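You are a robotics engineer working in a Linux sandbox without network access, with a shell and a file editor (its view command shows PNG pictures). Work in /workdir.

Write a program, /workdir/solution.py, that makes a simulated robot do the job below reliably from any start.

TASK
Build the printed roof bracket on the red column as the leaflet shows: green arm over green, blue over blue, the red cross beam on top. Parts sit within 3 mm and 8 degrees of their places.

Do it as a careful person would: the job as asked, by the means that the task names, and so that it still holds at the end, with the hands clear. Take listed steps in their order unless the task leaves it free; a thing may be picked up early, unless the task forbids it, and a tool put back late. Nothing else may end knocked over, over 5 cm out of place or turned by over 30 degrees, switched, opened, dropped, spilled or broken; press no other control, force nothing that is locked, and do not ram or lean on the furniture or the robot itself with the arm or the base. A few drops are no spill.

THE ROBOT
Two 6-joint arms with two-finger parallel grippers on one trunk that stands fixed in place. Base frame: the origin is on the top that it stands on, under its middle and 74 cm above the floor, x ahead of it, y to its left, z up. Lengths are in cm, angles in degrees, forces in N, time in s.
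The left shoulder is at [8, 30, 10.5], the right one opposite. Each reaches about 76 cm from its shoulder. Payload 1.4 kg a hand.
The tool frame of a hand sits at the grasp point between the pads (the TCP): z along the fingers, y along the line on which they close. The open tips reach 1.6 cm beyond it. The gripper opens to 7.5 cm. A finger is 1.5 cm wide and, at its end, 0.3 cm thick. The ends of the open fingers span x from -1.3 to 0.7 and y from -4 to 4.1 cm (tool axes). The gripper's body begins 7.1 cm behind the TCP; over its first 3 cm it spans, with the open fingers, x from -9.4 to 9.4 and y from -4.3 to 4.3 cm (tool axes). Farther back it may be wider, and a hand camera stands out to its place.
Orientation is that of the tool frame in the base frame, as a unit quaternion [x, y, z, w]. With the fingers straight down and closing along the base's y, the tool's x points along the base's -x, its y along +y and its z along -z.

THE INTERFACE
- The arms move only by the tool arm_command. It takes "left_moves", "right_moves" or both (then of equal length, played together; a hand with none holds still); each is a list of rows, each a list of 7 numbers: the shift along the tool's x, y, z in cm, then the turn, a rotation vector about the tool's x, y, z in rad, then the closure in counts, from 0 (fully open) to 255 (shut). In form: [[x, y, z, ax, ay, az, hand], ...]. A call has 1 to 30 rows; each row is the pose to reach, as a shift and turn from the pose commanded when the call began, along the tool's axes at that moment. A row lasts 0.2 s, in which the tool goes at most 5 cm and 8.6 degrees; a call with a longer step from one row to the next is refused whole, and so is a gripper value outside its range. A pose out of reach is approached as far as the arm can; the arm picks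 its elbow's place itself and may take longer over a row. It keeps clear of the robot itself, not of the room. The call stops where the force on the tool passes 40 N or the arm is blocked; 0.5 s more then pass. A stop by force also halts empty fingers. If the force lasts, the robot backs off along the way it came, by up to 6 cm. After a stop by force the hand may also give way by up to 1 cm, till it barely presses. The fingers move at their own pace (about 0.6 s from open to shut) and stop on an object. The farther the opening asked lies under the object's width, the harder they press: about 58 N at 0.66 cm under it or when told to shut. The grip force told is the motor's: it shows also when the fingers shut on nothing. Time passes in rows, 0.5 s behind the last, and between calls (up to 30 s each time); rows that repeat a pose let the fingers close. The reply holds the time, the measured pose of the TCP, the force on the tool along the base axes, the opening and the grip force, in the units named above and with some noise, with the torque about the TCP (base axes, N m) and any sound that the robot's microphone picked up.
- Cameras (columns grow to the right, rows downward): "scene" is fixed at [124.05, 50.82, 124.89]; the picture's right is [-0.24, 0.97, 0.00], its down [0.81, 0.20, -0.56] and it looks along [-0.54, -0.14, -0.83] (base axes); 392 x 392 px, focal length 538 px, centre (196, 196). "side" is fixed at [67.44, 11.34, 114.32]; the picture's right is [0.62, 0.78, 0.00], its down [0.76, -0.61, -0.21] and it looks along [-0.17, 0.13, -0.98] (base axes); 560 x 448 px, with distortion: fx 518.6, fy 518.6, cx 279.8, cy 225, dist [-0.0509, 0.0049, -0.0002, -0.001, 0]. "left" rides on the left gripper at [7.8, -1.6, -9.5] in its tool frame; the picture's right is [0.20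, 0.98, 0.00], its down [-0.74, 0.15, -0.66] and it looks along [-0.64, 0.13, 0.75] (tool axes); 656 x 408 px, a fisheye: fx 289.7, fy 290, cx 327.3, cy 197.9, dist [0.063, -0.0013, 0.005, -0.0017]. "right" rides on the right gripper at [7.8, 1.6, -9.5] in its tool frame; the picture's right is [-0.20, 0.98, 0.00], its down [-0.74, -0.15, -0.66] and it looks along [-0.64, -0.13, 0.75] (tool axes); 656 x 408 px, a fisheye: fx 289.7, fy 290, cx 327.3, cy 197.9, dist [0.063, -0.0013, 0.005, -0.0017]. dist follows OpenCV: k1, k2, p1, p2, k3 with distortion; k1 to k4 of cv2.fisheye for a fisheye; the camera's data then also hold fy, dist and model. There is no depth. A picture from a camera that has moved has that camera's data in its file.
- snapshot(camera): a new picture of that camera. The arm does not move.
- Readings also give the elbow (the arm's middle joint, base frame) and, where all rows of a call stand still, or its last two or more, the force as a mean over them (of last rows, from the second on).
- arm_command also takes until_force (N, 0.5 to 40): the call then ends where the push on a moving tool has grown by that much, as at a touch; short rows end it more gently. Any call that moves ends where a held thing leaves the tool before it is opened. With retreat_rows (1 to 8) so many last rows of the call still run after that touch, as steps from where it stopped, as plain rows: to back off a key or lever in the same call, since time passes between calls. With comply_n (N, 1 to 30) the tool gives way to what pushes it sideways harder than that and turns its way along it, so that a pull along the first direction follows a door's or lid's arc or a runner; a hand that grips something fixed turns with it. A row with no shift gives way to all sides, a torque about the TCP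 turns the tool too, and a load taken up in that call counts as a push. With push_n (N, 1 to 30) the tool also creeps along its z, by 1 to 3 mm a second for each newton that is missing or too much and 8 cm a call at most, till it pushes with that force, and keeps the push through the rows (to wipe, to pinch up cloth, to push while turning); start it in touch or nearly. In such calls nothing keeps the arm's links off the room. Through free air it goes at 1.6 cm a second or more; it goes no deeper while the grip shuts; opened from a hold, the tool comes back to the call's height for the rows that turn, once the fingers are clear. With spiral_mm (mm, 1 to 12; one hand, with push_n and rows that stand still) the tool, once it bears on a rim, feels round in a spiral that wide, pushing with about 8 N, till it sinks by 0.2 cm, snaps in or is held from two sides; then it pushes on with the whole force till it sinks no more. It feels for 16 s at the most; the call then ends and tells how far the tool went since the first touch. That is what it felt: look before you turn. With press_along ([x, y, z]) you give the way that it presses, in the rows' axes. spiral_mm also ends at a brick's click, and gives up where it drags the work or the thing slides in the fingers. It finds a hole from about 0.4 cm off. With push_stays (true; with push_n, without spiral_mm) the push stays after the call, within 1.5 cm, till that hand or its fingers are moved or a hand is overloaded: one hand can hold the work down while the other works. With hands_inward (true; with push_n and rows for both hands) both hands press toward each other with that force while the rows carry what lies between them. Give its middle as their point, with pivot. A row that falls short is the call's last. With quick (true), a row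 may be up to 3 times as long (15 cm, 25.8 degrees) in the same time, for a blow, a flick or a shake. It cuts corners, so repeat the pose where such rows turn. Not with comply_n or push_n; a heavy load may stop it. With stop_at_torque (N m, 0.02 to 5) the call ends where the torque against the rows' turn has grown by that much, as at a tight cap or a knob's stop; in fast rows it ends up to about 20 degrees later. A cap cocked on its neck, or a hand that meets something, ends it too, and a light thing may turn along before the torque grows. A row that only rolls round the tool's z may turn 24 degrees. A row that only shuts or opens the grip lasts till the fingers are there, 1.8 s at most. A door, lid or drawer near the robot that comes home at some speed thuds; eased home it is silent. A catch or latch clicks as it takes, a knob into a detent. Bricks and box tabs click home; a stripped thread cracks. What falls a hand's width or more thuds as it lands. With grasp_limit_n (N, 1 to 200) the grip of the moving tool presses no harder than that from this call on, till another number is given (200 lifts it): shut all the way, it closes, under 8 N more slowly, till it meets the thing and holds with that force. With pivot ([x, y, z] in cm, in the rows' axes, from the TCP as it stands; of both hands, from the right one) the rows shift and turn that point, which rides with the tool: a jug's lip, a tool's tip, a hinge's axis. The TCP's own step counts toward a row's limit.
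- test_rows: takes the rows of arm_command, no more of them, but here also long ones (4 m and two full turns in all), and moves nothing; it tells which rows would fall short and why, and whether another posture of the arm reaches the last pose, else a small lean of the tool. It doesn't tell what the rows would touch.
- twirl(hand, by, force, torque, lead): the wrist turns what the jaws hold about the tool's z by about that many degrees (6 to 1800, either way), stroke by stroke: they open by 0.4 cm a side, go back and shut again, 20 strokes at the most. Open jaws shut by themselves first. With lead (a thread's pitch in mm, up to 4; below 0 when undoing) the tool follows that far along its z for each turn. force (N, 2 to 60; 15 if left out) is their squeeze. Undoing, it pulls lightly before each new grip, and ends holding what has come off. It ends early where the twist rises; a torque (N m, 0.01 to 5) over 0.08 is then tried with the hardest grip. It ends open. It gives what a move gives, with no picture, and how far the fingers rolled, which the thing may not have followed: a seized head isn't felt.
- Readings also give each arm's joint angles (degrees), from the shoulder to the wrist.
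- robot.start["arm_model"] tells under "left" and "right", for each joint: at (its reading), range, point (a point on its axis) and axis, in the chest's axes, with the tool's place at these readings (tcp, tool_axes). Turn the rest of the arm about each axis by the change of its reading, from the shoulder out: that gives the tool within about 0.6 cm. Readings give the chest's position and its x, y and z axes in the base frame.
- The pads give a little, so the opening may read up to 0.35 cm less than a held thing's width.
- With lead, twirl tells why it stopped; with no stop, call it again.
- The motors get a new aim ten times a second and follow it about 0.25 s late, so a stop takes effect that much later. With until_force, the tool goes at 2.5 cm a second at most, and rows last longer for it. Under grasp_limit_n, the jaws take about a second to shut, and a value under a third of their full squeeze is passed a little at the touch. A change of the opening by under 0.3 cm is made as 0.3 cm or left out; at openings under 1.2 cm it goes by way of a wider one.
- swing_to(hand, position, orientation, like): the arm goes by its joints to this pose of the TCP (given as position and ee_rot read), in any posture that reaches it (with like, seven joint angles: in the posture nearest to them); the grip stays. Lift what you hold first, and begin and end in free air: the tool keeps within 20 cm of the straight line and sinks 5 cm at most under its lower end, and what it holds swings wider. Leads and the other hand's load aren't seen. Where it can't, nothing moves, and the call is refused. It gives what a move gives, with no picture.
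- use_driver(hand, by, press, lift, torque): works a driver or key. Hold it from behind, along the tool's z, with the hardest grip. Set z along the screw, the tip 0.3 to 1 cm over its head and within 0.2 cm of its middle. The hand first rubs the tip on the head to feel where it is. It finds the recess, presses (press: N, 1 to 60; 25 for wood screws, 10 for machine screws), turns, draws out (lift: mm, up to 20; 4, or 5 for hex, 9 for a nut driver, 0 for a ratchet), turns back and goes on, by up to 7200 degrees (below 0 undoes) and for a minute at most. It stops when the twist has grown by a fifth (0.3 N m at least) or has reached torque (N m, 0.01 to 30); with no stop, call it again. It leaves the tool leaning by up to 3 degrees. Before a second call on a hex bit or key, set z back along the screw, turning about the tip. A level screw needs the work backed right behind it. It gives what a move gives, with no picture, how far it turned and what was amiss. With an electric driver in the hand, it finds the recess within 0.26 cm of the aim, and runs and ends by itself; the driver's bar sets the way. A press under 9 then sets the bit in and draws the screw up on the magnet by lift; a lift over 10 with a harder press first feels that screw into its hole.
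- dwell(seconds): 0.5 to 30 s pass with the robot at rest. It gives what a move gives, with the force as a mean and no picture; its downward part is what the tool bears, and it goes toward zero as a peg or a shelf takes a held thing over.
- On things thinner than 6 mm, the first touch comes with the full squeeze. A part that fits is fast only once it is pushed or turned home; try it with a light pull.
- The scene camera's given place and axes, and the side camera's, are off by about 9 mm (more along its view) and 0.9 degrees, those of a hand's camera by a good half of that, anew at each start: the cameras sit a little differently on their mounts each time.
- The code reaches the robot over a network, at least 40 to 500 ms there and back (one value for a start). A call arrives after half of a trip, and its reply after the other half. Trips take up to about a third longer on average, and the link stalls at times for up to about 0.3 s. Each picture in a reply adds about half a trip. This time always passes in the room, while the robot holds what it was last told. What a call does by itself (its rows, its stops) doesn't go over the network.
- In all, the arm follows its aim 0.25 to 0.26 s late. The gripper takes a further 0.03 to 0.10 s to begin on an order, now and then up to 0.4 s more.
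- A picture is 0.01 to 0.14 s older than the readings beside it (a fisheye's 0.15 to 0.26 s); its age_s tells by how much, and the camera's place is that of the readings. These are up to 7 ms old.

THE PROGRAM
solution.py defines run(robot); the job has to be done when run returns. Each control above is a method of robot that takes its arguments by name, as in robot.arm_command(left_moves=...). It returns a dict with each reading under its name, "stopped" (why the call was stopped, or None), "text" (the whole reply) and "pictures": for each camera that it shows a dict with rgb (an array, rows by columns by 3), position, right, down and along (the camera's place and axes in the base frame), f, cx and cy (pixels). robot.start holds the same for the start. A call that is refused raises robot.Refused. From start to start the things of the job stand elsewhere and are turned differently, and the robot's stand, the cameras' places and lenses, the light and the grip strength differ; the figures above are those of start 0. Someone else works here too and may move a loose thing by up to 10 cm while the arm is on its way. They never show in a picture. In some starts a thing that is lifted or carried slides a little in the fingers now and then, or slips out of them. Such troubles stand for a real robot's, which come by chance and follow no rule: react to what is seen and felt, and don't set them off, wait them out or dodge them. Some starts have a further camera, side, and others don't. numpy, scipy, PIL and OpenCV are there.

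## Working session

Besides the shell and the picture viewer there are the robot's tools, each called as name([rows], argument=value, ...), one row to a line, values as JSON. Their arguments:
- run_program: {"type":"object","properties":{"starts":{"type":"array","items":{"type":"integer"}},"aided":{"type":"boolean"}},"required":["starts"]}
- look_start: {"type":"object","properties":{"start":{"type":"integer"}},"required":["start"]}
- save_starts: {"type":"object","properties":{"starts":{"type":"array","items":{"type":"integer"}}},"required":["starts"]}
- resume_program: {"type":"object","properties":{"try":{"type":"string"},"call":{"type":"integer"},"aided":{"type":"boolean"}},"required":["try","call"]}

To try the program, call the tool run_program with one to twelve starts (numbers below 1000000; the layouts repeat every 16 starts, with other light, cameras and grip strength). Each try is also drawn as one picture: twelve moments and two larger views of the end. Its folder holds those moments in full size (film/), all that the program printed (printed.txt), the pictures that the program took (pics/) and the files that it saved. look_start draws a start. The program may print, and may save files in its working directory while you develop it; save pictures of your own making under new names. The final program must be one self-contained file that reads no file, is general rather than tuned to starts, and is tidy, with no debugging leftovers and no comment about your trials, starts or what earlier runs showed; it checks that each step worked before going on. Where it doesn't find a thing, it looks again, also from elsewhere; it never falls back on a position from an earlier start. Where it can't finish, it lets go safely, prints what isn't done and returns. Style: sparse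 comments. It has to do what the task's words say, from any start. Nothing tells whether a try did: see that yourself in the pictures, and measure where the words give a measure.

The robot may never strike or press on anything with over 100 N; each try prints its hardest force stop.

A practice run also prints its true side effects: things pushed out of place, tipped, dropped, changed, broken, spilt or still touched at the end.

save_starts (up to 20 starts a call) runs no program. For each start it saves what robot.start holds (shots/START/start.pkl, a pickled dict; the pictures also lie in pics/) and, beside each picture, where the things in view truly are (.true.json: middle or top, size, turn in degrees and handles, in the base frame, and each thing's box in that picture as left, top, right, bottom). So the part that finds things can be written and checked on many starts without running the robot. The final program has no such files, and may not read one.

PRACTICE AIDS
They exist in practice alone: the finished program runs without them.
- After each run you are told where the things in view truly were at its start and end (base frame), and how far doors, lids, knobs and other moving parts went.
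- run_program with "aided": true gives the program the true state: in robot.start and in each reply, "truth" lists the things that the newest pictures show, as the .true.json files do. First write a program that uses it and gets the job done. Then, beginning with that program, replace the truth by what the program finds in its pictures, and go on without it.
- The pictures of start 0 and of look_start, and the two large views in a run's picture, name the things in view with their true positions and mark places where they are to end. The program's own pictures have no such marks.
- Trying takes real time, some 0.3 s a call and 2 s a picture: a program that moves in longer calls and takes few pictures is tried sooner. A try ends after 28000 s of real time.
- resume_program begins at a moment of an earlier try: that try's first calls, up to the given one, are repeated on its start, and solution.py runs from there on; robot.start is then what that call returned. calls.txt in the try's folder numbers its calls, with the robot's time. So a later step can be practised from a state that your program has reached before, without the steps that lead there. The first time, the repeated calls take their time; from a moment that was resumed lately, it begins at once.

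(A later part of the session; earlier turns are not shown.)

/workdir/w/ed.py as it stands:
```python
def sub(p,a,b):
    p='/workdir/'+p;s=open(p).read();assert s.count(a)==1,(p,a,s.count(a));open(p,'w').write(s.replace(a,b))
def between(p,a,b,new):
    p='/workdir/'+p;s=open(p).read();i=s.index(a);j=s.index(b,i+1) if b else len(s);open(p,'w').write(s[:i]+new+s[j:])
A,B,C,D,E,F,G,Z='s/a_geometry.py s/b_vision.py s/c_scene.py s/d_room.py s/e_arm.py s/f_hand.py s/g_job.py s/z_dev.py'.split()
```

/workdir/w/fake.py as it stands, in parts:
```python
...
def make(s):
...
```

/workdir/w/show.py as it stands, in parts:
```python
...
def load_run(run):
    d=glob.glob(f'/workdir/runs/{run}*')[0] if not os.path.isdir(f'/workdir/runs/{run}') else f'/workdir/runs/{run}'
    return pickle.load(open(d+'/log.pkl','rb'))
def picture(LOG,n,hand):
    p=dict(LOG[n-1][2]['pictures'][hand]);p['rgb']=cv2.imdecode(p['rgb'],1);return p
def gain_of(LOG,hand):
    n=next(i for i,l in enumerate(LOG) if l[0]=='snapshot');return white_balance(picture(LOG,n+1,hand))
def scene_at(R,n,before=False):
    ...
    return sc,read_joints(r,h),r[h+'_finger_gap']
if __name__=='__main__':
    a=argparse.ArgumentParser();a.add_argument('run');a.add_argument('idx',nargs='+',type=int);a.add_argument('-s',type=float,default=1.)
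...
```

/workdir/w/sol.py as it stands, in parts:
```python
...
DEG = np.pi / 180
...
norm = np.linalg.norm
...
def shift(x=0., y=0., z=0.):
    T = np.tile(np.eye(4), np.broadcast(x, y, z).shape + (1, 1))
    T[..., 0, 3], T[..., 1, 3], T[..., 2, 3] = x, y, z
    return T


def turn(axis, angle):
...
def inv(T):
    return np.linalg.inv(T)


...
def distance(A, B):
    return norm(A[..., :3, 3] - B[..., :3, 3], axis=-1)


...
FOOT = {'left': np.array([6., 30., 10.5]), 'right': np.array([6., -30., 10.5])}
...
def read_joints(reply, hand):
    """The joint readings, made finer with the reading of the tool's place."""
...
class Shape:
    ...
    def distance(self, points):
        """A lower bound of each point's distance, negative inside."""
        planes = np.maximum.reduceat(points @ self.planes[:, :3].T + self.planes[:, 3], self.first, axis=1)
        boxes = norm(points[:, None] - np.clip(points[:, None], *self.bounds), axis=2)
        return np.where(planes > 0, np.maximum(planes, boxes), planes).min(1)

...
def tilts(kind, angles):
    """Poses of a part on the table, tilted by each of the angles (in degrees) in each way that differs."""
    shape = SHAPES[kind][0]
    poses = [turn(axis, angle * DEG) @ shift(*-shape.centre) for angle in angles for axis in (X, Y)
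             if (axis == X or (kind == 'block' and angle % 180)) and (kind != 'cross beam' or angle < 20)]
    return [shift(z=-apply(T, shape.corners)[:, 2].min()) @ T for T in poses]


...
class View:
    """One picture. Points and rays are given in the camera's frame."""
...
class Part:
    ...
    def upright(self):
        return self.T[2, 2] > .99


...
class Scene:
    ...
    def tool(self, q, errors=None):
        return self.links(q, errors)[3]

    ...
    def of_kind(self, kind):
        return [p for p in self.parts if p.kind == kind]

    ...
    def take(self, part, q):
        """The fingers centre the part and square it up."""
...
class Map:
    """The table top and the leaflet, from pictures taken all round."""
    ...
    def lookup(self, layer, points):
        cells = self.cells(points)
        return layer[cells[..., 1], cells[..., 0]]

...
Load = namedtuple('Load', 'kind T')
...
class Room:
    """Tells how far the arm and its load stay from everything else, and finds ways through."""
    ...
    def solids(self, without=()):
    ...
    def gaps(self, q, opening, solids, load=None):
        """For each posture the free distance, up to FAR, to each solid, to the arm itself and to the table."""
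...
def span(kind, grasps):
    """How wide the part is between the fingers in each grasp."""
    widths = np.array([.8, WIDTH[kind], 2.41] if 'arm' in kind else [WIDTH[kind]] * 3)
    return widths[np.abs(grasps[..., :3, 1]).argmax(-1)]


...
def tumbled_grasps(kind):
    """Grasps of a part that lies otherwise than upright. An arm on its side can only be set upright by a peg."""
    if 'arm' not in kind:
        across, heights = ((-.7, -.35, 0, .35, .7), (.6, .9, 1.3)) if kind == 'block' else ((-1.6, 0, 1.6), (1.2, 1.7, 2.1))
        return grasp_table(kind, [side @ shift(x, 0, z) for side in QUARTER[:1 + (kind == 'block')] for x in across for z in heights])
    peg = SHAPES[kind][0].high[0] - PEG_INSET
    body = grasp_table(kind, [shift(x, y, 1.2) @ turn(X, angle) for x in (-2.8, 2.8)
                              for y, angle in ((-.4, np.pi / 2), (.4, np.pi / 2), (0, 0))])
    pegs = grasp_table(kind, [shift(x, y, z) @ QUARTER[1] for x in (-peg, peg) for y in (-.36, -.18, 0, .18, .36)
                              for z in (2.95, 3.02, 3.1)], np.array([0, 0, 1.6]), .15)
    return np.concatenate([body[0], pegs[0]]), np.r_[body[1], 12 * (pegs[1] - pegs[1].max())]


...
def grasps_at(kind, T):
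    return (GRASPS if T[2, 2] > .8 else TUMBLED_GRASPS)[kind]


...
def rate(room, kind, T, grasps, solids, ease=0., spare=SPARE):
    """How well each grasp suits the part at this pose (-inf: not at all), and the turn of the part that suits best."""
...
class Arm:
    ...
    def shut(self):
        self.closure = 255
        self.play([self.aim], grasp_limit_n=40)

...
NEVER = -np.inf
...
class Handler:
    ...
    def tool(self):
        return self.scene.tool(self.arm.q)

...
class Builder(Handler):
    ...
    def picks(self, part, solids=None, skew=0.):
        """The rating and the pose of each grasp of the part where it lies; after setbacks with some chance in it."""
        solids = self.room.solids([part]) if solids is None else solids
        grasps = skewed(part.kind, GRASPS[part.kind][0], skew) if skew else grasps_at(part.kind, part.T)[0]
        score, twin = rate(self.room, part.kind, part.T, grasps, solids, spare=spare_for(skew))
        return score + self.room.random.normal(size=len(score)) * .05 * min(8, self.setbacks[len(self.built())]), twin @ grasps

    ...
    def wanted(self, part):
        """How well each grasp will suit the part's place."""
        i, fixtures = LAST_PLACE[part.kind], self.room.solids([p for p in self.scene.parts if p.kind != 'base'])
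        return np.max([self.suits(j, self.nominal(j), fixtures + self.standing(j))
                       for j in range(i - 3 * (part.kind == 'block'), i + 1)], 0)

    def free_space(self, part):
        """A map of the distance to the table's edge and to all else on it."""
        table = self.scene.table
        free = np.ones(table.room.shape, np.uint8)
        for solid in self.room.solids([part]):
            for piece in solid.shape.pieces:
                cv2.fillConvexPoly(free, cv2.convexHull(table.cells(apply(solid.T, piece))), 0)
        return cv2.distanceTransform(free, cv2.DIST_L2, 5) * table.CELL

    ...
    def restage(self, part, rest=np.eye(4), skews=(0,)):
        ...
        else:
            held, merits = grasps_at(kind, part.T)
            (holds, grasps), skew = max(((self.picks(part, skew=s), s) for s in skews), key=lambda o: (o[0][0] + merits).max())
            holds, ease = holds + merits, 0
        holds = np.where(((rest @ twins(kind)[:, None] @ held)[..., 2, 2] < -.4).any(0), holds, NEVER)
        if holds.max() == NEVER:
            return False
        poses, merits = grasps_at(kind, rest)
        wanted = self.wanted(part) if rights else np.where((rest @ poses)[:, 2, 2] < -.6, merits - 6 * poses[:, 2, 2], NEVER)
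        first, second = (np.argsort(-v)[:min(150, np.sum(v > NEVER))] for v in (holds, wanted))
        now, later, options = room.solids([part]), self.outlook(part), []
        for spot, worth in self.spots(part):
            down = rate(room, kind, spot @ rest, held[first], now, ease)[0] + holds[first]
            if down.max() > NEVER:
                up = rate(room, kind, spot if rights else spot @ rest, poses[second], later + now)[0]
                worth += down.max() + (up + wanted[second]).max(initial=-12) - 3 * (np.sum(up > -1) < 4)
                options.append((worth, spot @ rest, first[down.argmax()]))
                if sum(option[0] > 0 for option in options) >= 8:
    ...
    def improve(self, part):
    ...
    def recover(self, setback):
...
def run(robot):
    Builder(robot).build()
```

```bash
cd /workdir/w && python - <<'E'
from ed import *
sub(D,"12 * (pegs[1] - pegs[1].max())]","12 * np.minimum(pegs[1] - .3, 0)]")
E
(python up.py 0 5 > f0.txt 2>&1 &  python up.py 3 9 > f1.txt 2>&1; wait); cut -c1-200 f0.txt f1.txt
```

```text
0 block 58 0 r42 B* ['put0(w3.0 lean36)'] t1
0 block 90 0 r42 B* ['put14(w3.0 lean45)'] t1
0 block 90 1 r41 B* ['put14(w3.0 lean45)'] t3
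0 block 180 0 r41 B* B* ['put114(w3.0 lean30)', 'put14(w3.0 lean-30)'] t5
0 short blue arm 90 0 r61 CB* dSB61-7 ['put0(w1.7 lean30)', 'NONE'] t16
0 long green arm 90 0 r37 LG* LG* ['put90(w0.8 lean8)', 'no free way', 'put90(w0.8 lean8)', 'no free way', 'put90(w0.8 lean8)', 'no free way', 'put90(w0.8 lean8)', 'put14(w0.8 lean-23)'] t42
0 cap 180 0 r38 C* C* C* ['put90(w5.6 lean-30)', 'put90(w5.6 lean7)', 'put0(w5.6 lean-45)'] t5
0 long blue arm 180 0 r35 LB* LB* LB* LB* LB* ['put180(w1.8 lean0)', 'put180(w1.8 lean0)', 'put180(w1.8 lean0)', 'put180(w1.8 lean0)', 'put180(w1.8 lean0)'] t63
5 block 58 0 r42 B* ['put0(w3.0 lean28)'] t1
5 block 90 0 r42 B* ['put26(w3.0 lean30)'] t3
5 block 90 1 r41 B* ['put14(w3.0 lean-30)'] t3
5 block 180 0 r41 B* B* B* ['put102(w3.0 lean-30)', 'put90(w3.0 lean8)', 'put14(w3.0 lean-30)'] t8
5 short blue arm 90 0 r37 SB* SB* ['put90(w2.4 lean0)', 'put0(w0.8 lean45)'] t4
5 long green arm 90 0 r44 LG* ['put0(w0.8 lean45)'] t3
5 cap 180 0 r31 C* C* ['put90(w5.6 lean45)', 'put0(w5.6 lean-45)'] t2
5 long blue arm 180 0 r43 LB* LB* LB* LB* LB* ['put180(w1.8 lean0)', 'put180(w1.8 lean0)', 'put180(w1.8 lean0)', 'put180(w1.8 lean8)', 'put180(w1.8 lean8)'] t34
3 block 58 0 r37 B* ['put0(w3.0 lean28)'] t1
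3 block 90 0 r37 B* ['put14(w3.0 lean45)'] t1
3 block 90 1 r35 B* ['put14(w3.0 lean-30)'] t2
3 block 180 0 r36 B* B* ['put102(w3.0 lean-30)', 'put14(w3.0 lean45)'] t4
3 short blue arm 90 0 r26 SB* SB* SB* ['put90(w2.4 lean0)', 'put90(w2.4 lean0)', 'put0(w0.8 lean45)'] t9
3 long green arm 90 0 r33 LG* ['put26(w0.8 lean-7)'] t3
3 cap 180 0 r37 C* C* ['put90(w5.6 lean45)', 'put26(w5.6 lean23)'] t4
3 long blue arm 180 0 r27 LB* LB* LB* LB* LB* ['put180(w1.8 lean0)', 'put180(w1.8 lean0)', 'put180(w1.8 lean0)', 'put180(w1.8 lean0)', 'put180(w1.8 lean0)'] t46
9 block 58 0 r33 B* ['put14(w3.0 lean-13)'] t3
9 block 90 0 r33 B* ['put26(w3.0 lean-15)'] t3
9 block 90 1 r32 B* ['put26(w3.0 lean-15)'] t2
9 block 180 0 r33 B* B* ['put114(w3.0 lean-22)', 'put14(w3.0 lean45)'] t7
9 short blue arm 90 0 r42 SB* ['put0(w0.8 lean45)'] t2
9 long green arm 90 0 r21 LG* ['put14(w0.8 lean-23)'] t4
9 cap 180 0 r26 C* C* ['put90(w5.6 lean45)', 'put14(w5.6 lean-22)'] t4
9 long blue arm 180 0 r44 LB* LB* LB* LB* LB* ['put180(w1.8 lean0)', 'put180(w1.8 lean0)', 'put180(w1.8 lean0)', 'put180(w1.8 lean0)', 'put180(w1.8 lean0)'] t60
```

```bash
cd /workdir/w && python - <<'E'
from ed import *
sub(G,'''        wanted = self.wanted(part) if rights else np.where((rest @ poses)[:, 2, 2] < -.6, merits - 6 * poses[:, 2, 2], NEVER)
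''','''        wanted = self.wanted(part) if rights else self.righting(kind, poses) + merits
''')
sub(G,'''    def free_space(self, part):''','''    def righting(self, kind, grasps):
        """How well each grasp allows to let go of the part nearly upright."""
        spots = shift(*FOOT[self.arm.hand][:2]) @ shift(38) @ turn(Z, np.arange(0, 180, 30) * DEG)
        return np.max([rate(self.room, kind, spot @ rest, grasps, [])[0] for spot in spots for rest in tilts(kind, (14, 26))], 0)

    def free_space(self, part):''')
E
cat > up3.py <<'E'
from fake import *
def setup(s,kind,angle,axis,seed):
    b=make(s);sc=b.scene;rng=np.random.default_rng(seed)
    p=min(sc.of_kind(kind),key=lambda p:abs(norm(p.T[:2,3]-FOOT[sc.hand][:2])-40))
    for spot,_ in b.spots(p):
        if rng.random()<.3: break
    p.T=spot@tilts(kind,[angle])[axis];return b,p
b,p=setup(0,'long blue arm',180,0,0)
h,g=b.picks(p);P=grasps_at(p.kind,p.T)[0];k=h>NEVER;print('picks',k.sum(),np.unique(span(p.kind,P[k])))
for a in (165,155,145):
    R=tilts(p.kind,[a])[0];print(a,[(rate(b.room,p.kind,shift(44,30)@turn(Z,y)@R,P[k],[])[0]>NEVER).sum() for y in np.arange(6)])
b,p=setup(0,'short blue arm',90,0,0)
print(p.T[:3,3],inv(b.scene.leaflet)@p.T[:,3],(b.picks(p)[0]>NEVER).sum(),(b.picks(p,[])[0]>NEVER).sum())
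b,p=setup(0,'long green arm',90,0,0)
route=b.room.route
def rt(a,c,o,load=None):
    try: return route(a,c,o,load)
    except Setback:
        ends=np.array([a,c]);t=b.scene.table
        print('FAIL',ends//DEG,'gaps',b.room.gaps(ends,o,b.room.solids(),load).min(1),b.room.gaps(ends,o,b.room.solids(),load).argmin(1),'load at',(b.scene.tool(ends)@load.T)[:,:3,3],t.lookup(t.room,(b.scene.tool(ends)@load.T)[:,:3,3]));raise
b.room.route=rt
for _ in range(3):
    try:
        if not p.upright(): b.improve(p)
    except Setback as e: b.recover(e)
print(b.trace)
E
python up3.py 2>&1 | cut -c1-200; grep -h -B3 "no free way" ../runs/014_start{2,5,8,9}/dev.txt | grep -v "glide\|home" | cut -c1-150 | head -24
```

```text
picks 16 [1.8]
165 [np.int64(0), np.int64(0), np.int64(0), np.int64(0), np.int64(0), np.int64(0)]
155 [np.int64(0), np.int64(0), np.int64(0), np.int64(0), np.int64(0), np.int64(0)]
145 [np.int64(0), np.int64(0), np.int64(0), np.int64(0), np.int64(0), np.int64(0)]
[65.8  40.18  0.9 ] [ 12.48 -32.24   0.9    1.  ] 0 0
FAIL [[ -90.   37.   62.   82.   -8. -105.]
 [ -68.  -18.  127.   67.    7.   69.]] gaps [0.43 3.  ] [2 0] load at [[13.66 -5.77  7.4 ]
 [ 8.63  3.17  7.4 ]] [16.9 26.8]
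FAIL [[ -90.   39.   53.   89.   -8. -105.]
 [ -68.    3.  109.   62.    5.   45.]] gaps [0.43 3.  ] [2 0] load at [[13.66 -5.77 10.4 ]
 [ 9.18 -3.19  7.4 ]] [16.9  22.21]
FAIL [[ -90.   39.   53.   89.   -8. -105.]
 [ -68.  -15.  125.   68.    7.   80.]] gaps [0.43 2.94] [2 2] load at [[13.66 -5.77 10.4 ]
 [10.87  1.28  7.4 ]] [16.9  23.97]
['LG*']
1181 2271.6   look n=15  B:0.67/27
1181 2271.6 PLACED 10 block [0.4 1.7 -0.4 -0.8 0.1 0.5] goal [-0.5 1.3 -0.4 -0.0 0.0 0.3] (0.8333333333333334, 60)
1181 2271.6 PICK block [64.08 39.55 -0.04] grasp [-0.74  0.    1.96] lean 38 [ 4. 60. 41. 48. 22. 31.]
1181 2271.6 SETBACK no free way
--
 461 1103.2   look n=14  CB:0.00/99 LG:0.00/99 SG:0.40/30 P:0.00/99
 462 1111.8     travel 2 free 1.4 [-0.04  0.09  0.3   0.05 -0.06  0.23]
 463 1111.8   look n=14  B:0.44/16
 463 1111.8 SETBACK no free way
--
 622 1085.3   gap 2.96
 622 1085.3 PUT [38.04 22.58 15.09]
 622 1085.3 SETBACK no free way
--
 502  939.9   gap 1.76
 502  939.9 PUT [27.52 21.35  0.  ]
 502  939.9 SETBACK no free way
 502  939.9 PUT [26.03 20.47  0.  ]
 502  939.9 SETBACK no free way
 502  939.9 PUT [23.17 -4.32  0.  ]
 502  939.9 SETBACK no free way
 502  939.9 PUT [22.58 -3.59  0.  ]
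 502  939.9 SETBACK no free way
 502  939.9 PUT [25.83 20.69  0.  ]
```

```bash
cd /workdir/w && grep -v "glide\|home" ../runs/014_start9/dev.txt | awk '$1>=478 && $1<=503' | head -14 | cut -c1-160; cat > ro.py <<'E'
from show import *
def rebuild(run,n):
    R=load_run(run.replace('/','_start'));st,LOG,ST,leaf,h=R;g=gain_of(LOG,h)
    sc0=scene_at(R,ST[11][0])[0];views=[(View(picture(LOG,S[0],h),g),S[1]) for S in ST[:11]]
    sc,q,gap=scene_at(R,n);sc.table=Map(sc0,views)
    idle='left' if h=='right' else 'right'
    return R,sc,Room(sc,idle,read_joints(st,idle)),q,gap
if __name__=='__main__':
    R,sc,room,q,gap=rebuild('014/9',502)
    nxt=[S for S in R[2] if S[0]>502]
    p=min([p for p in sc.parts if 'arm' in p.kind or 'beam' in p.kind],key=lambda p:distance(p.T,sc.tool(q)))
    k=max(i for i in range(502) if R[1][i][1].get('grasp_limit_n'));q0=read_joints(R[1][k][2],R[4]);sc.take(p,q0);L=Load(p.kind,p.T)
    sol=room.solids();G=room.gaps(q[None],gap,sol,L)[0];print(p.kind,q//DEG,[(i,round(x,2)) for i,x in enumerate(G) if x<2.5],len(sol),[x.kind for x in sc.parts][:8])
    print((sc.tool(q)@p.T)[:3,3],sc.table.lookup(sc.table.room,(sc.tool(q)@p.T)[None,:3,3]))
    cv2.imwrite('a.png',np.clip(sc.table.room*12,0,255).astype(np.uint8).T[::-1,::-1])
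E
python ro.py
```

```text
 478  900.5   look n=15 held 0.93/101 [-0.5 0.6 0.1 -0.1 -0.9 0.7]
 482  905.4   look n=15 held 0.98/98 [-0.4 0.6 0.2 -0.5 -0.8 0.8]
 486  909.3     tipped 0.03
 490  914.6   look n=15 
 490  914.6 PLACED 7 long green arm [-2.0 -0.0 0.2 -0.1 -0.7 0.5] goal [-1.7 -0.0 0.2 -0.0 0.0 0.2] (1.0, 105)
 490  914.6 PICK 0.8 cross beam [54.85 46.09 -0.02] grasp [-3.7   0.    1.96] lean 30 [ 20.  32.  89.  28.  -6. -14.]
 491  922.6     travel 2 free 1.2 [ 0.1  -0.27 -0.12  0.28  0.07  0.11]
 493  923.5   look n=15 
 498  931.6   look n=15  P:0.59/94
 502  939.9   gap 1.76
 502  939.9 PUT [27.52 21.35  0.  ]
 502  939.9 SETBACK no free way
 502  939.9 PUT [26.03 20.47  0.  ]
 502  939.9 SETBACK no free way
cross beam [ 19.  30.  79.  43.  -6. -14.] [(20, np.float64(1.15))] 21 ['cross beam', 'block', 'block', 'block', 'block', 'block', 'cap', 'block']
[54.22 45.81  5.  ] [12.6]
```

```bash
cd /workdir; ls; wc -l s/*.py
```

```text
pics
runs
s
s_014
shots
solution.py
start0
w
   309 s/a_geometry.py
   318 s/b_vision.py
   417 s/c_scene.py
   263 s/d_room.py
    83 s/e_arm.py
   330 s/f_hand.py
   401 s/g_job.py
    79 s/z_dev.py
  2200 total
```

```bash
cd /workdir; cat s/g_job.py
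```

```text
# ---------------------------------------------------------------- the job

LAST_PLACE = {p.kind: i for i, p in enumerate(PLACES)}
PROBES = .11 * np.array([[0, 0, 0], [-1, 0, 0], [0, 1, 0], [0, -1, 0], [1, 0, 0]])


def rests_on(i, j):
    return any(s == j or rests_on(s, j) for s in PLACES[i].supports)


class Builder(Handler):
    def __init__(self, robot):
        super().__init__(robot)
        self.handled, self.setbacks, self.jams = Counter(), Counter(), Counter()
        self.lane, self.regrip, self.doubtful, self.left_as_is = None, False, False, set()

    def base(self):
        if not self.scene.of_kind('base'):
            raise Setback('the base has gone from its place')
        return max(self.scene.of_kind('base'), key=lambda p: p.support)

    def built(self):
        return {p.place: p for p in self.scene.parts if p.place is not None}

    def nominal(self, i):
        return self.base().T @ PLACES[i].pose

    def goal(self, i):
        """The place as its supports truly sit, drawn toward the leaflet's measure by what play there is."""
        nominal, built, before, after = self.nominal(i), self.built(), [], []
        for s in PLACES[i].supports:
            kind, planned = PLACES[s].kind, inv(nominal) @ self.nominal(s)
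            anchors = apply(planned, np.array([[0, 0, 1.5]])) if kind == 'block' else box((-2, 2), (-2, 2), [0])
            before.append(anchors)
            after.append(apply(nearest_twin(kind, inv(nominal) @ built[s].T, planned) @ inv(planned), anchors))
        if not before:
            return nominal
        a, b = np.vstack(before), np.vstack(after)
        arms, offset = a - a.mean(0), (b - a).mean(0)
        yaw = np.cross(arms, b - a)[:, 2].sum() / (arms[:, :2] ** 2).sum()
        offset[:2] -= np.clip(offset[:2], -.015, .015)
        return nominal @ shift(*offset) @ turn(Z, yaw - np.clip(yaw, -.4 * DEG, .4 * DEG))

    def standing(self, i, padding=0.):
        """The solids that may stand by the time this place is filled."""
        height = PLACES[i].pose[2, 3]
        return [s for j, p in enumerate(PLACES) if j < i or (j > i and p.kind == 'block' and p.pose[2, 3] == height)
                for s in solids_of(p.kind, self.nominal(j), padding)]

    def next_place(self):
        """The farthest open place of the leaflet's next step."""
        todo = [i for i in range(len(PLACES)) if i not in self.built()]
        step = [i for i in todo if PLACES[i].kind == PLACES[todo[0]].kind and i < todo[0] + 4
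                and PLACES[i].pose[2, 3] == PLACES[todo[0]].pose[2, 3]]
        return max(step, key=lambda i: norm(self.nominal(i)[:2, 3] - FOOT[self.arm.hand][:2]), default=None)

    def picks(self, part, solids=None, skew=0.):
        """The rating and the pose of each grasp of the part where it lies; after setbacks with some chance in it."""
        solids = self.room.solids([part]) if solids is None else solids
        grasps = skewed(part.kind, GRASPS[part.kind][0], skew) if skew else grasps_at(part.kind, part.T)[0]
        score, twin = rate(self.room, part.kind, part.T, grasps, solids, spare=spare_for(skew))
        return score + self.room.random.normal(size=len(score)) * .05 * min(8, self.setbacks[len(self.built())]), twin @ grasps

    def outlook(self, part):
        """What will be in the way when the part's turn comes at the latest."""
        i = LAST_PLACE[part.kind]
        gone = [p for p in self.scene.parts if p.kind != 'base' and (LAST_PLACE[p.kind] <= i or p.place is not None)]
        return self.room.solids(gone) + self.standing(i, 1.5)

    def suits(self, i, goal, solids):
        """How well each grasp suits this place, with the camera's view of the bracket."""
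        kind = PLACES[i].kind
        poses, merits = GRASPS[kind]
        score, twin = rate(self.room, kind, goal, poses, solids)
        usable = np.flatnonzero(score > NEVER)
        if len(usable):
            bracket = solids_of('base', self.base().T) * 2 + self.standing(i)
            points = np.vstack([apply(s.T, s.shape.points[::len(s.shape.points) // 20]) for s in bracket])
            seen = self.sights(kind, shift(z=2) @ goal @ twin[usable] @ poses[usable], poses[usable], points)
            score[usable] -= 12 * np.maximum(0, .35 - seen)
        return score + merits

    def wanted(self, part):
        """How well each grasp will suit the part's place."""
        i, fixtures = LAST_PLACE[part.kind], self.room.solids([p for p in self.scene.parts if p.kind != 'base'])
        return np.max([self.suits(j, self.nominal(j), fixtures + self.standing(j))
                       for j in range(i - 3 * (part.kind == 'block'), i + 1)], 0)

    def righting(self, kind, grasps):
        """How well each grasp allows to let go of the part nearly upright."""
        spots = shift(*FOOT[self.arm.hand][:2]) @ shift(38) @ turn(Z, np.arange(0, 180, 30) * DEG)
        return np.max([rate(self.room, kind, spot @ rest, grasps, [])[0] for spot in spots for rest in tilts(kind, (14, 26))], 0)

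    def free_space(self, part):
        """A map of the distance to the table's edge and to all else on it."""
        table = self.scene.table
        free = np.ones(table.room.shape, np.uint8)
        for solid in self.room.solids([part]):
            for piece in solid.shape.pieces:
                cv2.fillConvexPoly(free, cv2.convexHull(table.cells(apply(solid.T, piece))), 0)
        return cv2.distanceTransform(free, cv2.DIST_L2, 5) * table.CELL

    def spots(self, part):
        """Free poses on the table, the most spacious first."""
        table, random, scene = self.scene.table, self.room.random, self.scene
        azimuth, radius, yaw = random.uniform((-1.7, 20, 0), (1.7, 62, 2 * np.pi), (6000, 3)).T
        x, y = FOOT[scene.hand][:2, None] + radius * np.array([np.cos(azimuth), np.sin(azimuth)])
        T = shift(x, y) @ turn(Z, yaw)
        space = table.lookup(np.minimum(self.free_space(part), table.room - 1.5), apply(T, part.shapes[0].points[::12])).min(1)
        usable = (space > 1.2) & (x > 10)
        if scene.leaflet is not None:
            usable &= (inv(scene.leaflet) @ T)[:, 1, 3] < 0
        here = self.tool() if part is scene.held else part.T
        worth = (.25 * np.minimum(space, 5) - .012 * distance(T, here))[usable]
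        for i in np.argsort(-worth - random.uniform(0, .5, len(worth)))[:100]:
            if self.lane is None or self.room.gaps(*self.lane, solids_of(part.kind, T[usable][i]))[:, 0].min() > 2.5:
                yield T[usable][i], worth[i]

    def restage(self, part, rest=np.eye(4), skews=(0,)):
        """Lets go of the part, tilted like `rest`, where it can be taken better; False if there is no way to."""
        kind, room, rights = part.kind, self.room, rest[2, 2] > .8
        if part is self.scene.held:
            holds, grasps, held, ease, skew = np.zeros(1), None, inv(part.T)[None], .15, 0
        else:
            held, merits = grasps_at(kind, part.T)
            (holds, grasps), skew = max(((self.picks(part, skew=s), s) for s in skews), key=lambda o: (o[0][0] + merits).max())
            holds, ease = holds + merits, 0
        holds = np.where(((rest @ twins(kind)[:, None] @ held)[..., 2, 2] < -.4).any(0), holds, NEVER)
        if holds.max() == NEVER:
            return False
        poses, merits = grasps_at(kind, rest)
        wanted = self.wanted(part) if rights else self.righting(kind, poses) + merits
        first, second = (np.argsort(-v)[:min(150, np.sum(v > NEVER))] for v in (holds, wanted))
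        now, later, options = room.solids([part]), self.outlook(part), []
        for spot, worth in self.spots(part):
            down = rate(room, kind, spot @ rest, held[first], now, ease)[0] + holds[first]
            if down.max() > NEVER:
                up = rate(room, kind, spot if rights else spot @ rest, poses[second], later + now)[0]
                worth += down.max() + (up + wanted[second]).max(initial=-12) - 3 * (np.sum(up > -1) < 4)
                options.append((worth, spot @ rest, first[down.argmax()]))
                if sum(option[0] > 0 for option in options) >= 8:
                    break
        if not options:
            return False
        _, T, best = max(options, key=lambda option: option[0])
        self.handled[part] += 1
        sure = part.upright() if part is not self.scene.held else self.width() > 1
        if part is not self.scene.held:
            self.pick(part, grasps[best], spare_for(skew))
        lift = self.put(lambda: T)
        settled = shift(*part.centre()[:2]) @ turn(Z, heading(part.T))
        self.rise(lift)
        if sure and rest[2, 2] > .99:
            self.scene.reset(part, *lying(settled))
            self.look()
        else:
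            self.expect(part, settled if rights else part.T)
        return True

    def set_down(self, part):
        """Moves the part, and brings it as near to upright as its grasps allow."""
        return any(self.restage(part, rest) for rest in tilts(part.kind, (0, 14, 26, 90, 102, 114, 155, 180)))

    def pulls(self, part, solids, space):
        """Ways to draw the part nearer: their merit, the tool's pose, the pull and the postures on the way."""
        scene, room = self.scene, self.room
        tools, touches, merits = drags(room, part)
        gaps = room.gaps(scene.joints_for(tools)[0], 0, solids).min(1) if len(tools) else np.zeros(0)
        inward, options = unit((FOOT[scene.hand] - part.centre()) * (1, 1, 0)), []
        outline, lengths = apply(part.T, part.shapes[0].points[::4]), np.arange(1., 11)
        for angle in np.array([0, -15, 15, -30, 30, -45, 45]) * DEG:
            way = turn(Z, angle)[:3, :3] @ inward
            behind, aside = -touches @ way, norm(np.cross(touches, way), axis=1)
            worth = merits + np.minimum(behind, 1.3) - aside + .4 * np.minimum(gaps, 2) - .5 * abs(angle)
            best = [k for k in np.argsort(-worth) if gaps[k] > .6 and behind[k] > .7 and aside[k] < .7][:80]
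            if not best:
                continue
            spaces = scene.table.lookup(space, outline + lengths[:, None, None] * way).min(1)
            edges = scene.table.lookup(scene.table.room, part.centre() + np.r_[0, lengths][:, None] * way)
            lane = np.cumprod((spaces >= min(1.2, scene.table.lookup(space, outline).min())) & (edges[1:] >= min(3, edges[0])))
            q, slack = scene.joints_for(shift(*(lengths[:, None] * way).T)[:, None] @ tools[best])
            gap = room.gaps(q.reshape(-1, 6), 0, solids).min(1).reshape(slack.shape)
            steps = (np.cumprod((gap > .6) & (slack > 0), 0) * lane[:, None]).sum(0)
            options += [(worth[k] + .25 * n * np.cos(angle), tools[k], n * way, q[:n, column])
                        for column, (k, n) in enumerate(zip(best, steps)) if n >= 3]
        return sorted(options, key=lambda option: -option[0])

    def draw_nearer(self, part):
        options = self.pulls(part, self.room.solids([part]), self.free_space(part))
        if options:
            self.handled[part] += 1
            self.drag(part, *options[0][1:3])
        return bool(options)

    def make_way(self, part):
        """Moves a loose part that keeps the hand from this one."""
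        scene, room = self.scene, self.room
        others = [p for p in scene.loose() if p is not part]
        fixtures = room.solids(others + [part])
        score, grasps = self.picks(part, fixtures)
        if score.max() > NEVER:
            tools = part.T @ grasps[np.argsort(-score)[:min(30, np.sum(score > NEVER))]]
            lanes = [(scene.joints_for(shift(z=np.array([0, 1.5, 3])) @ T)[0], span(part.kind, inv(part.T) @ T) + SPARE)
                     for T in tools]
        else:
            lanes = [(option[3], 3.) for option in self.pulls(part, fixtures, np.full(scene.table.room.shape, FAR))[:60:2]]
        solids = [s for p in others for s in solids_of(p.kind, p.T)]
        blocked = [(room.gaps(*lane, solids)[:, :-2].min(0), lane) for lane in lanes]
        for gaps, self.lane in sorted(blocked, key=lambda b: (b[0] < 1) @ [p.shapes[0].radius + 9 for p in others])[:5]:
            try:
                if any(self.handled[others[k]] < 4 and (self.set_down(others[k]) or self.draw_nearer(others[k]))
                       for k in np.argsort(gaps)[:3] if gaps[k] < 1):
                    return True
            finally:
                self.lane = None
        return False

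    def improve(self, part):
        if self.handled[part] >= 9:
            return False
        if (self.restage(part) if part.upright() else self.set_down(part)) or (part.kind == 'block' and self.draw_nearer(part)):
            return True
        if part.upright() and any(self.restage(part, skews=(-s * DEG, s * DEG)) for s in (9, 17, 25)):
            return True
        return self.make_way(part) or (part.kind != 'block' and self.draw_nearer(part))

    def awkward(self, part):
        score = self.picks(part, self.outlook(part))[0]
        return not part.upright() or score.max() == NEVER or (self.handled[part] < 3 and np.sum(score > -1.1) < 3)

    def provide(self):
        """Moves, while there is room for the hand, a part that would be out of reach when its turn comes."""
        near_first = sorted(self.scene.loose(), key=lambda p: norm(p.T[:3, 3] - FOOT[self.arm.hand]))
        return any(self.awkward(part) and self.improve(part) for part in near_first)

    def fetch(self, i):
        """Picks up a part for this place, or makes one easier to get."""
        kind = PLACES[i].kind
        wanted, options = self.suits(i, self.goal(i), self.room.solids()), []
        for part in self.scene.loose():
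            if part.kind == kind:
                score, grasps = self.picks(part)
                score = score + (wanted if part.T[2, 2] > .8 else NEVER)
                options.append((score.max(), part, grasps[score.argmax()]))
        options.sort(key=lambda option: -option[0])
        score, part, grasp = options[0]
        if score < wanted.max() - 1.8 and not self.handled[part] and self.restage(part):
            return
        if score > NEVER:
            self.pick(part, grasp)
        elif not any(self.improve(option[1]) for option in options):
            raise Setback(f'no way to bring a {kind} to its place')

    def fill(self, i):
        scene, part = self.scene, self.scene.held
        aside = shift(*apply(turn(Z, self.arm.q[0]), PROBES)[self.jams[i] % len(PROBES)])
        lift = self.put(lambda: aside @ self.goal(i), PLACES[i].depth)
        part.place, part.T = i, nearest_twin(part.kind, part.T, self.nominal(i))
        for other in self.built().values():
            scene.loosen(other, (.03, .03, .01), (.1, .1, .3))
        scene.loosen(self.base(), (.01, .01, 0), (0, 0, .1))
        self.rise(lift)
        self.look(search=False)
        self.doubtful = not self.shows(part) or bool(self.faults())
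        if not self.doubtful:
            self.seat(part)

    def seat(self, part):
        place = PLACES[part.place]
        anchors = [(self.built()[s], PLACES[s].pose) for s in place.supports] or [(self.base(), np.eye(4))]
        for anchor, T in anchors:
            self.scene.tie(part, anchor, inv(T) @ place.pose, (.1, .1, .02), (.4, .4, 2))

    def sits_badly(self, part):
        goal, (x, y, _) = self.goal(part.place), part.shapes[0].high
        marks = np.array([[x, 0, 1], [-x, 0, 1], [0, y, 1], [0, -y, 1]])
        error = apply(inv(goal) @ nearest_twin(part.kind, part.T, goal), marks) - marks
        return abs(error[:, 2].mean()) > .27 or np.abs(error[:, 2]).max() > .45 or norm(error[:, :2], axis=1).max() > .55

    def faults(self):
        return [part for part in self.built().values() if part not in self.left_as_is and self.sits_badly(part)]

    def audit(self):
        """Measures the bracket anew from several sides."""
        scene, sightings = self.scene, {part: [] for part in self.built().values()}
        for part in sightings:
            scene.loosen(part, (.15, .15, .15), (1.5, 1.5, 1.5))

        def note():
            for part in sightings:
                if self.seen[part][1] >= 15:
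                    sightings[part].append(self.shows(part))

        self.inspect(self.base().T[:3, 3] + (0, 0, max((p.T[2, 3] for p in sightings), default=4)), 3, (17, 25), note)
        self.doubtful = False
        for i, part in sorted(self.built().items(), reverse=True):
            if len(sightings[part]) > 1 and not any(sightings[part]) and not any(rests_on(j, i) for j in self.built()):
                scene.dropped.add(part.kind)
                scene.forget(part)
        for _, part in sorted(self.built().items()):
            if not self.sits_badly(part):
                self.seat(part)

    def take_off(self):
        """The topmost part that sits badly, or rests on one that does; None if all is well."""
        built, bad = self.built(), [p.place for p in self.faults()]
        return built.get(max((i for i in built if any(i == j or rests_on(i, j) for j in bad)), default=None))

    def search(self):
        """Looks over the table, from where it was last seen, for a part that is missing."""
        scene, table, foot = self.scene, self.scene.table, FOOT[self.arm.hand] * (1, 1, 0)
        kind = scene.missing()[0]
        count, hint, tried = len(scene.of_kind(kind)), scene.last_seen.get(kind, foot) * (1, 1, 0), []
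        points = grid(hint, 8, 0., 13.).reshape(-1, 3)
        points = points[(table.lookup(table.room, points) > 0) & (norm(points - foot, axis=1) < 78) & (points[:, 0] > -5)]
        for point in [hint, hint, *points[np.argsort(norm(points - hint, axis=1))]]:
            self.inspect(point, 1, (24, 40))
            blobs = [] if kind == 'base' else sorted(self.silhouette(kind).blobs, key=lambda blob: -blob.area)
            for blob in blobs:
                if (len(scene.of_kind(kind)) <= count and table.lookup(table.room, blob.point) > 0
                        and blob.area > SHAPES[kind][0].radius and all(norm(blob.point - p) > 4 for p in tried)):
                    tried.append(blob.point)
                    self.examine(kind, blob.point)
            if len(scene.of_kind(kind)) > count:
                return
        raise Setback(f'cannot find the {kind}')

    def recover(self, setback):
        scene, held = self.scene, self.scene.held
        if held and self.slipped():
            print(f'the {held.kind} slipped out of the fingers')
            held.T = self.tool() @ held.T
            scene.forget(held)
            scene.dropped.add(held.kind)
            self.doubtful = bool(self.built())
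        elif isinstance(setback, Lost) and setback.part in scene.parts:
            if scene.fixed(setback.part):
                self.doubtful = True
            else:
                scene.forget(setback.part)
                scene.dropped |= {setback.part.kind} - {'base'}
        self.jams[self.next_place()] += isinstance(setback, Jammed)
        self.regrip = isinstance(setback, Awkward)
        self.back_off()

    def advance(self):
        """Does the next thing that is needed; False when the bracket stands."""
        scene = self.scene
        scene.dropped.intersection_update(scene.missing())
        if scene.missing() and not (scene.held and 'base' not in scene.missing()):
            self.search()
        elif self.doubtful and not scene.held:
            self.audit()
        elif scene.held:
            i = self.next_place()
            if not (self.regrip or self.take_off() or PLACES[i].kind != scene.held.kind or self.width() != WIDTH[scene.held.kind]):
                self.fill(i)
            elif not self.set_down(scene.held):
                raise Setback(f'no place to set the {scene.held.kind} down')
            self.regrip = False
        elif self.take_off():
            part = self.take_off()
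            score, grasps = self.picks(part)
            if score.max() > NEVER:
                self.pick(part, grasps[(score + grasps_at(part.kind, part.T)[1]).argmax()])
            else:
                self.left_as_is.update(self.faults())
        elif self.next_place() is None:
            return False
        elif not self.provide():
            self.fetch(self.next_place())
        return True

    def build(self):
        self.survey()
        if 'base' not in self.scene.missing():
            self.inspect(self.base().centre(), 3)
        setback, checked = None, False
        for _ in range(200):
            try:
                if setback:
                    self.recover(setback)
                setback = None
                if self.advance():
                    checked = False
                elif checked:
                    break
                else:
                    self.audit()
                    checked = True
            except Setback as error:
                print(error)
                setback = error
                self.setbacks[len(self.built())] += 1
                if self.setbacks[len(self.built())] > 24:
                    raise Stuck(str(error))
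        self.go(tower(self.arm.q[0] / DEG, 0))


def run(robot):
    Builder(robot).build()
```

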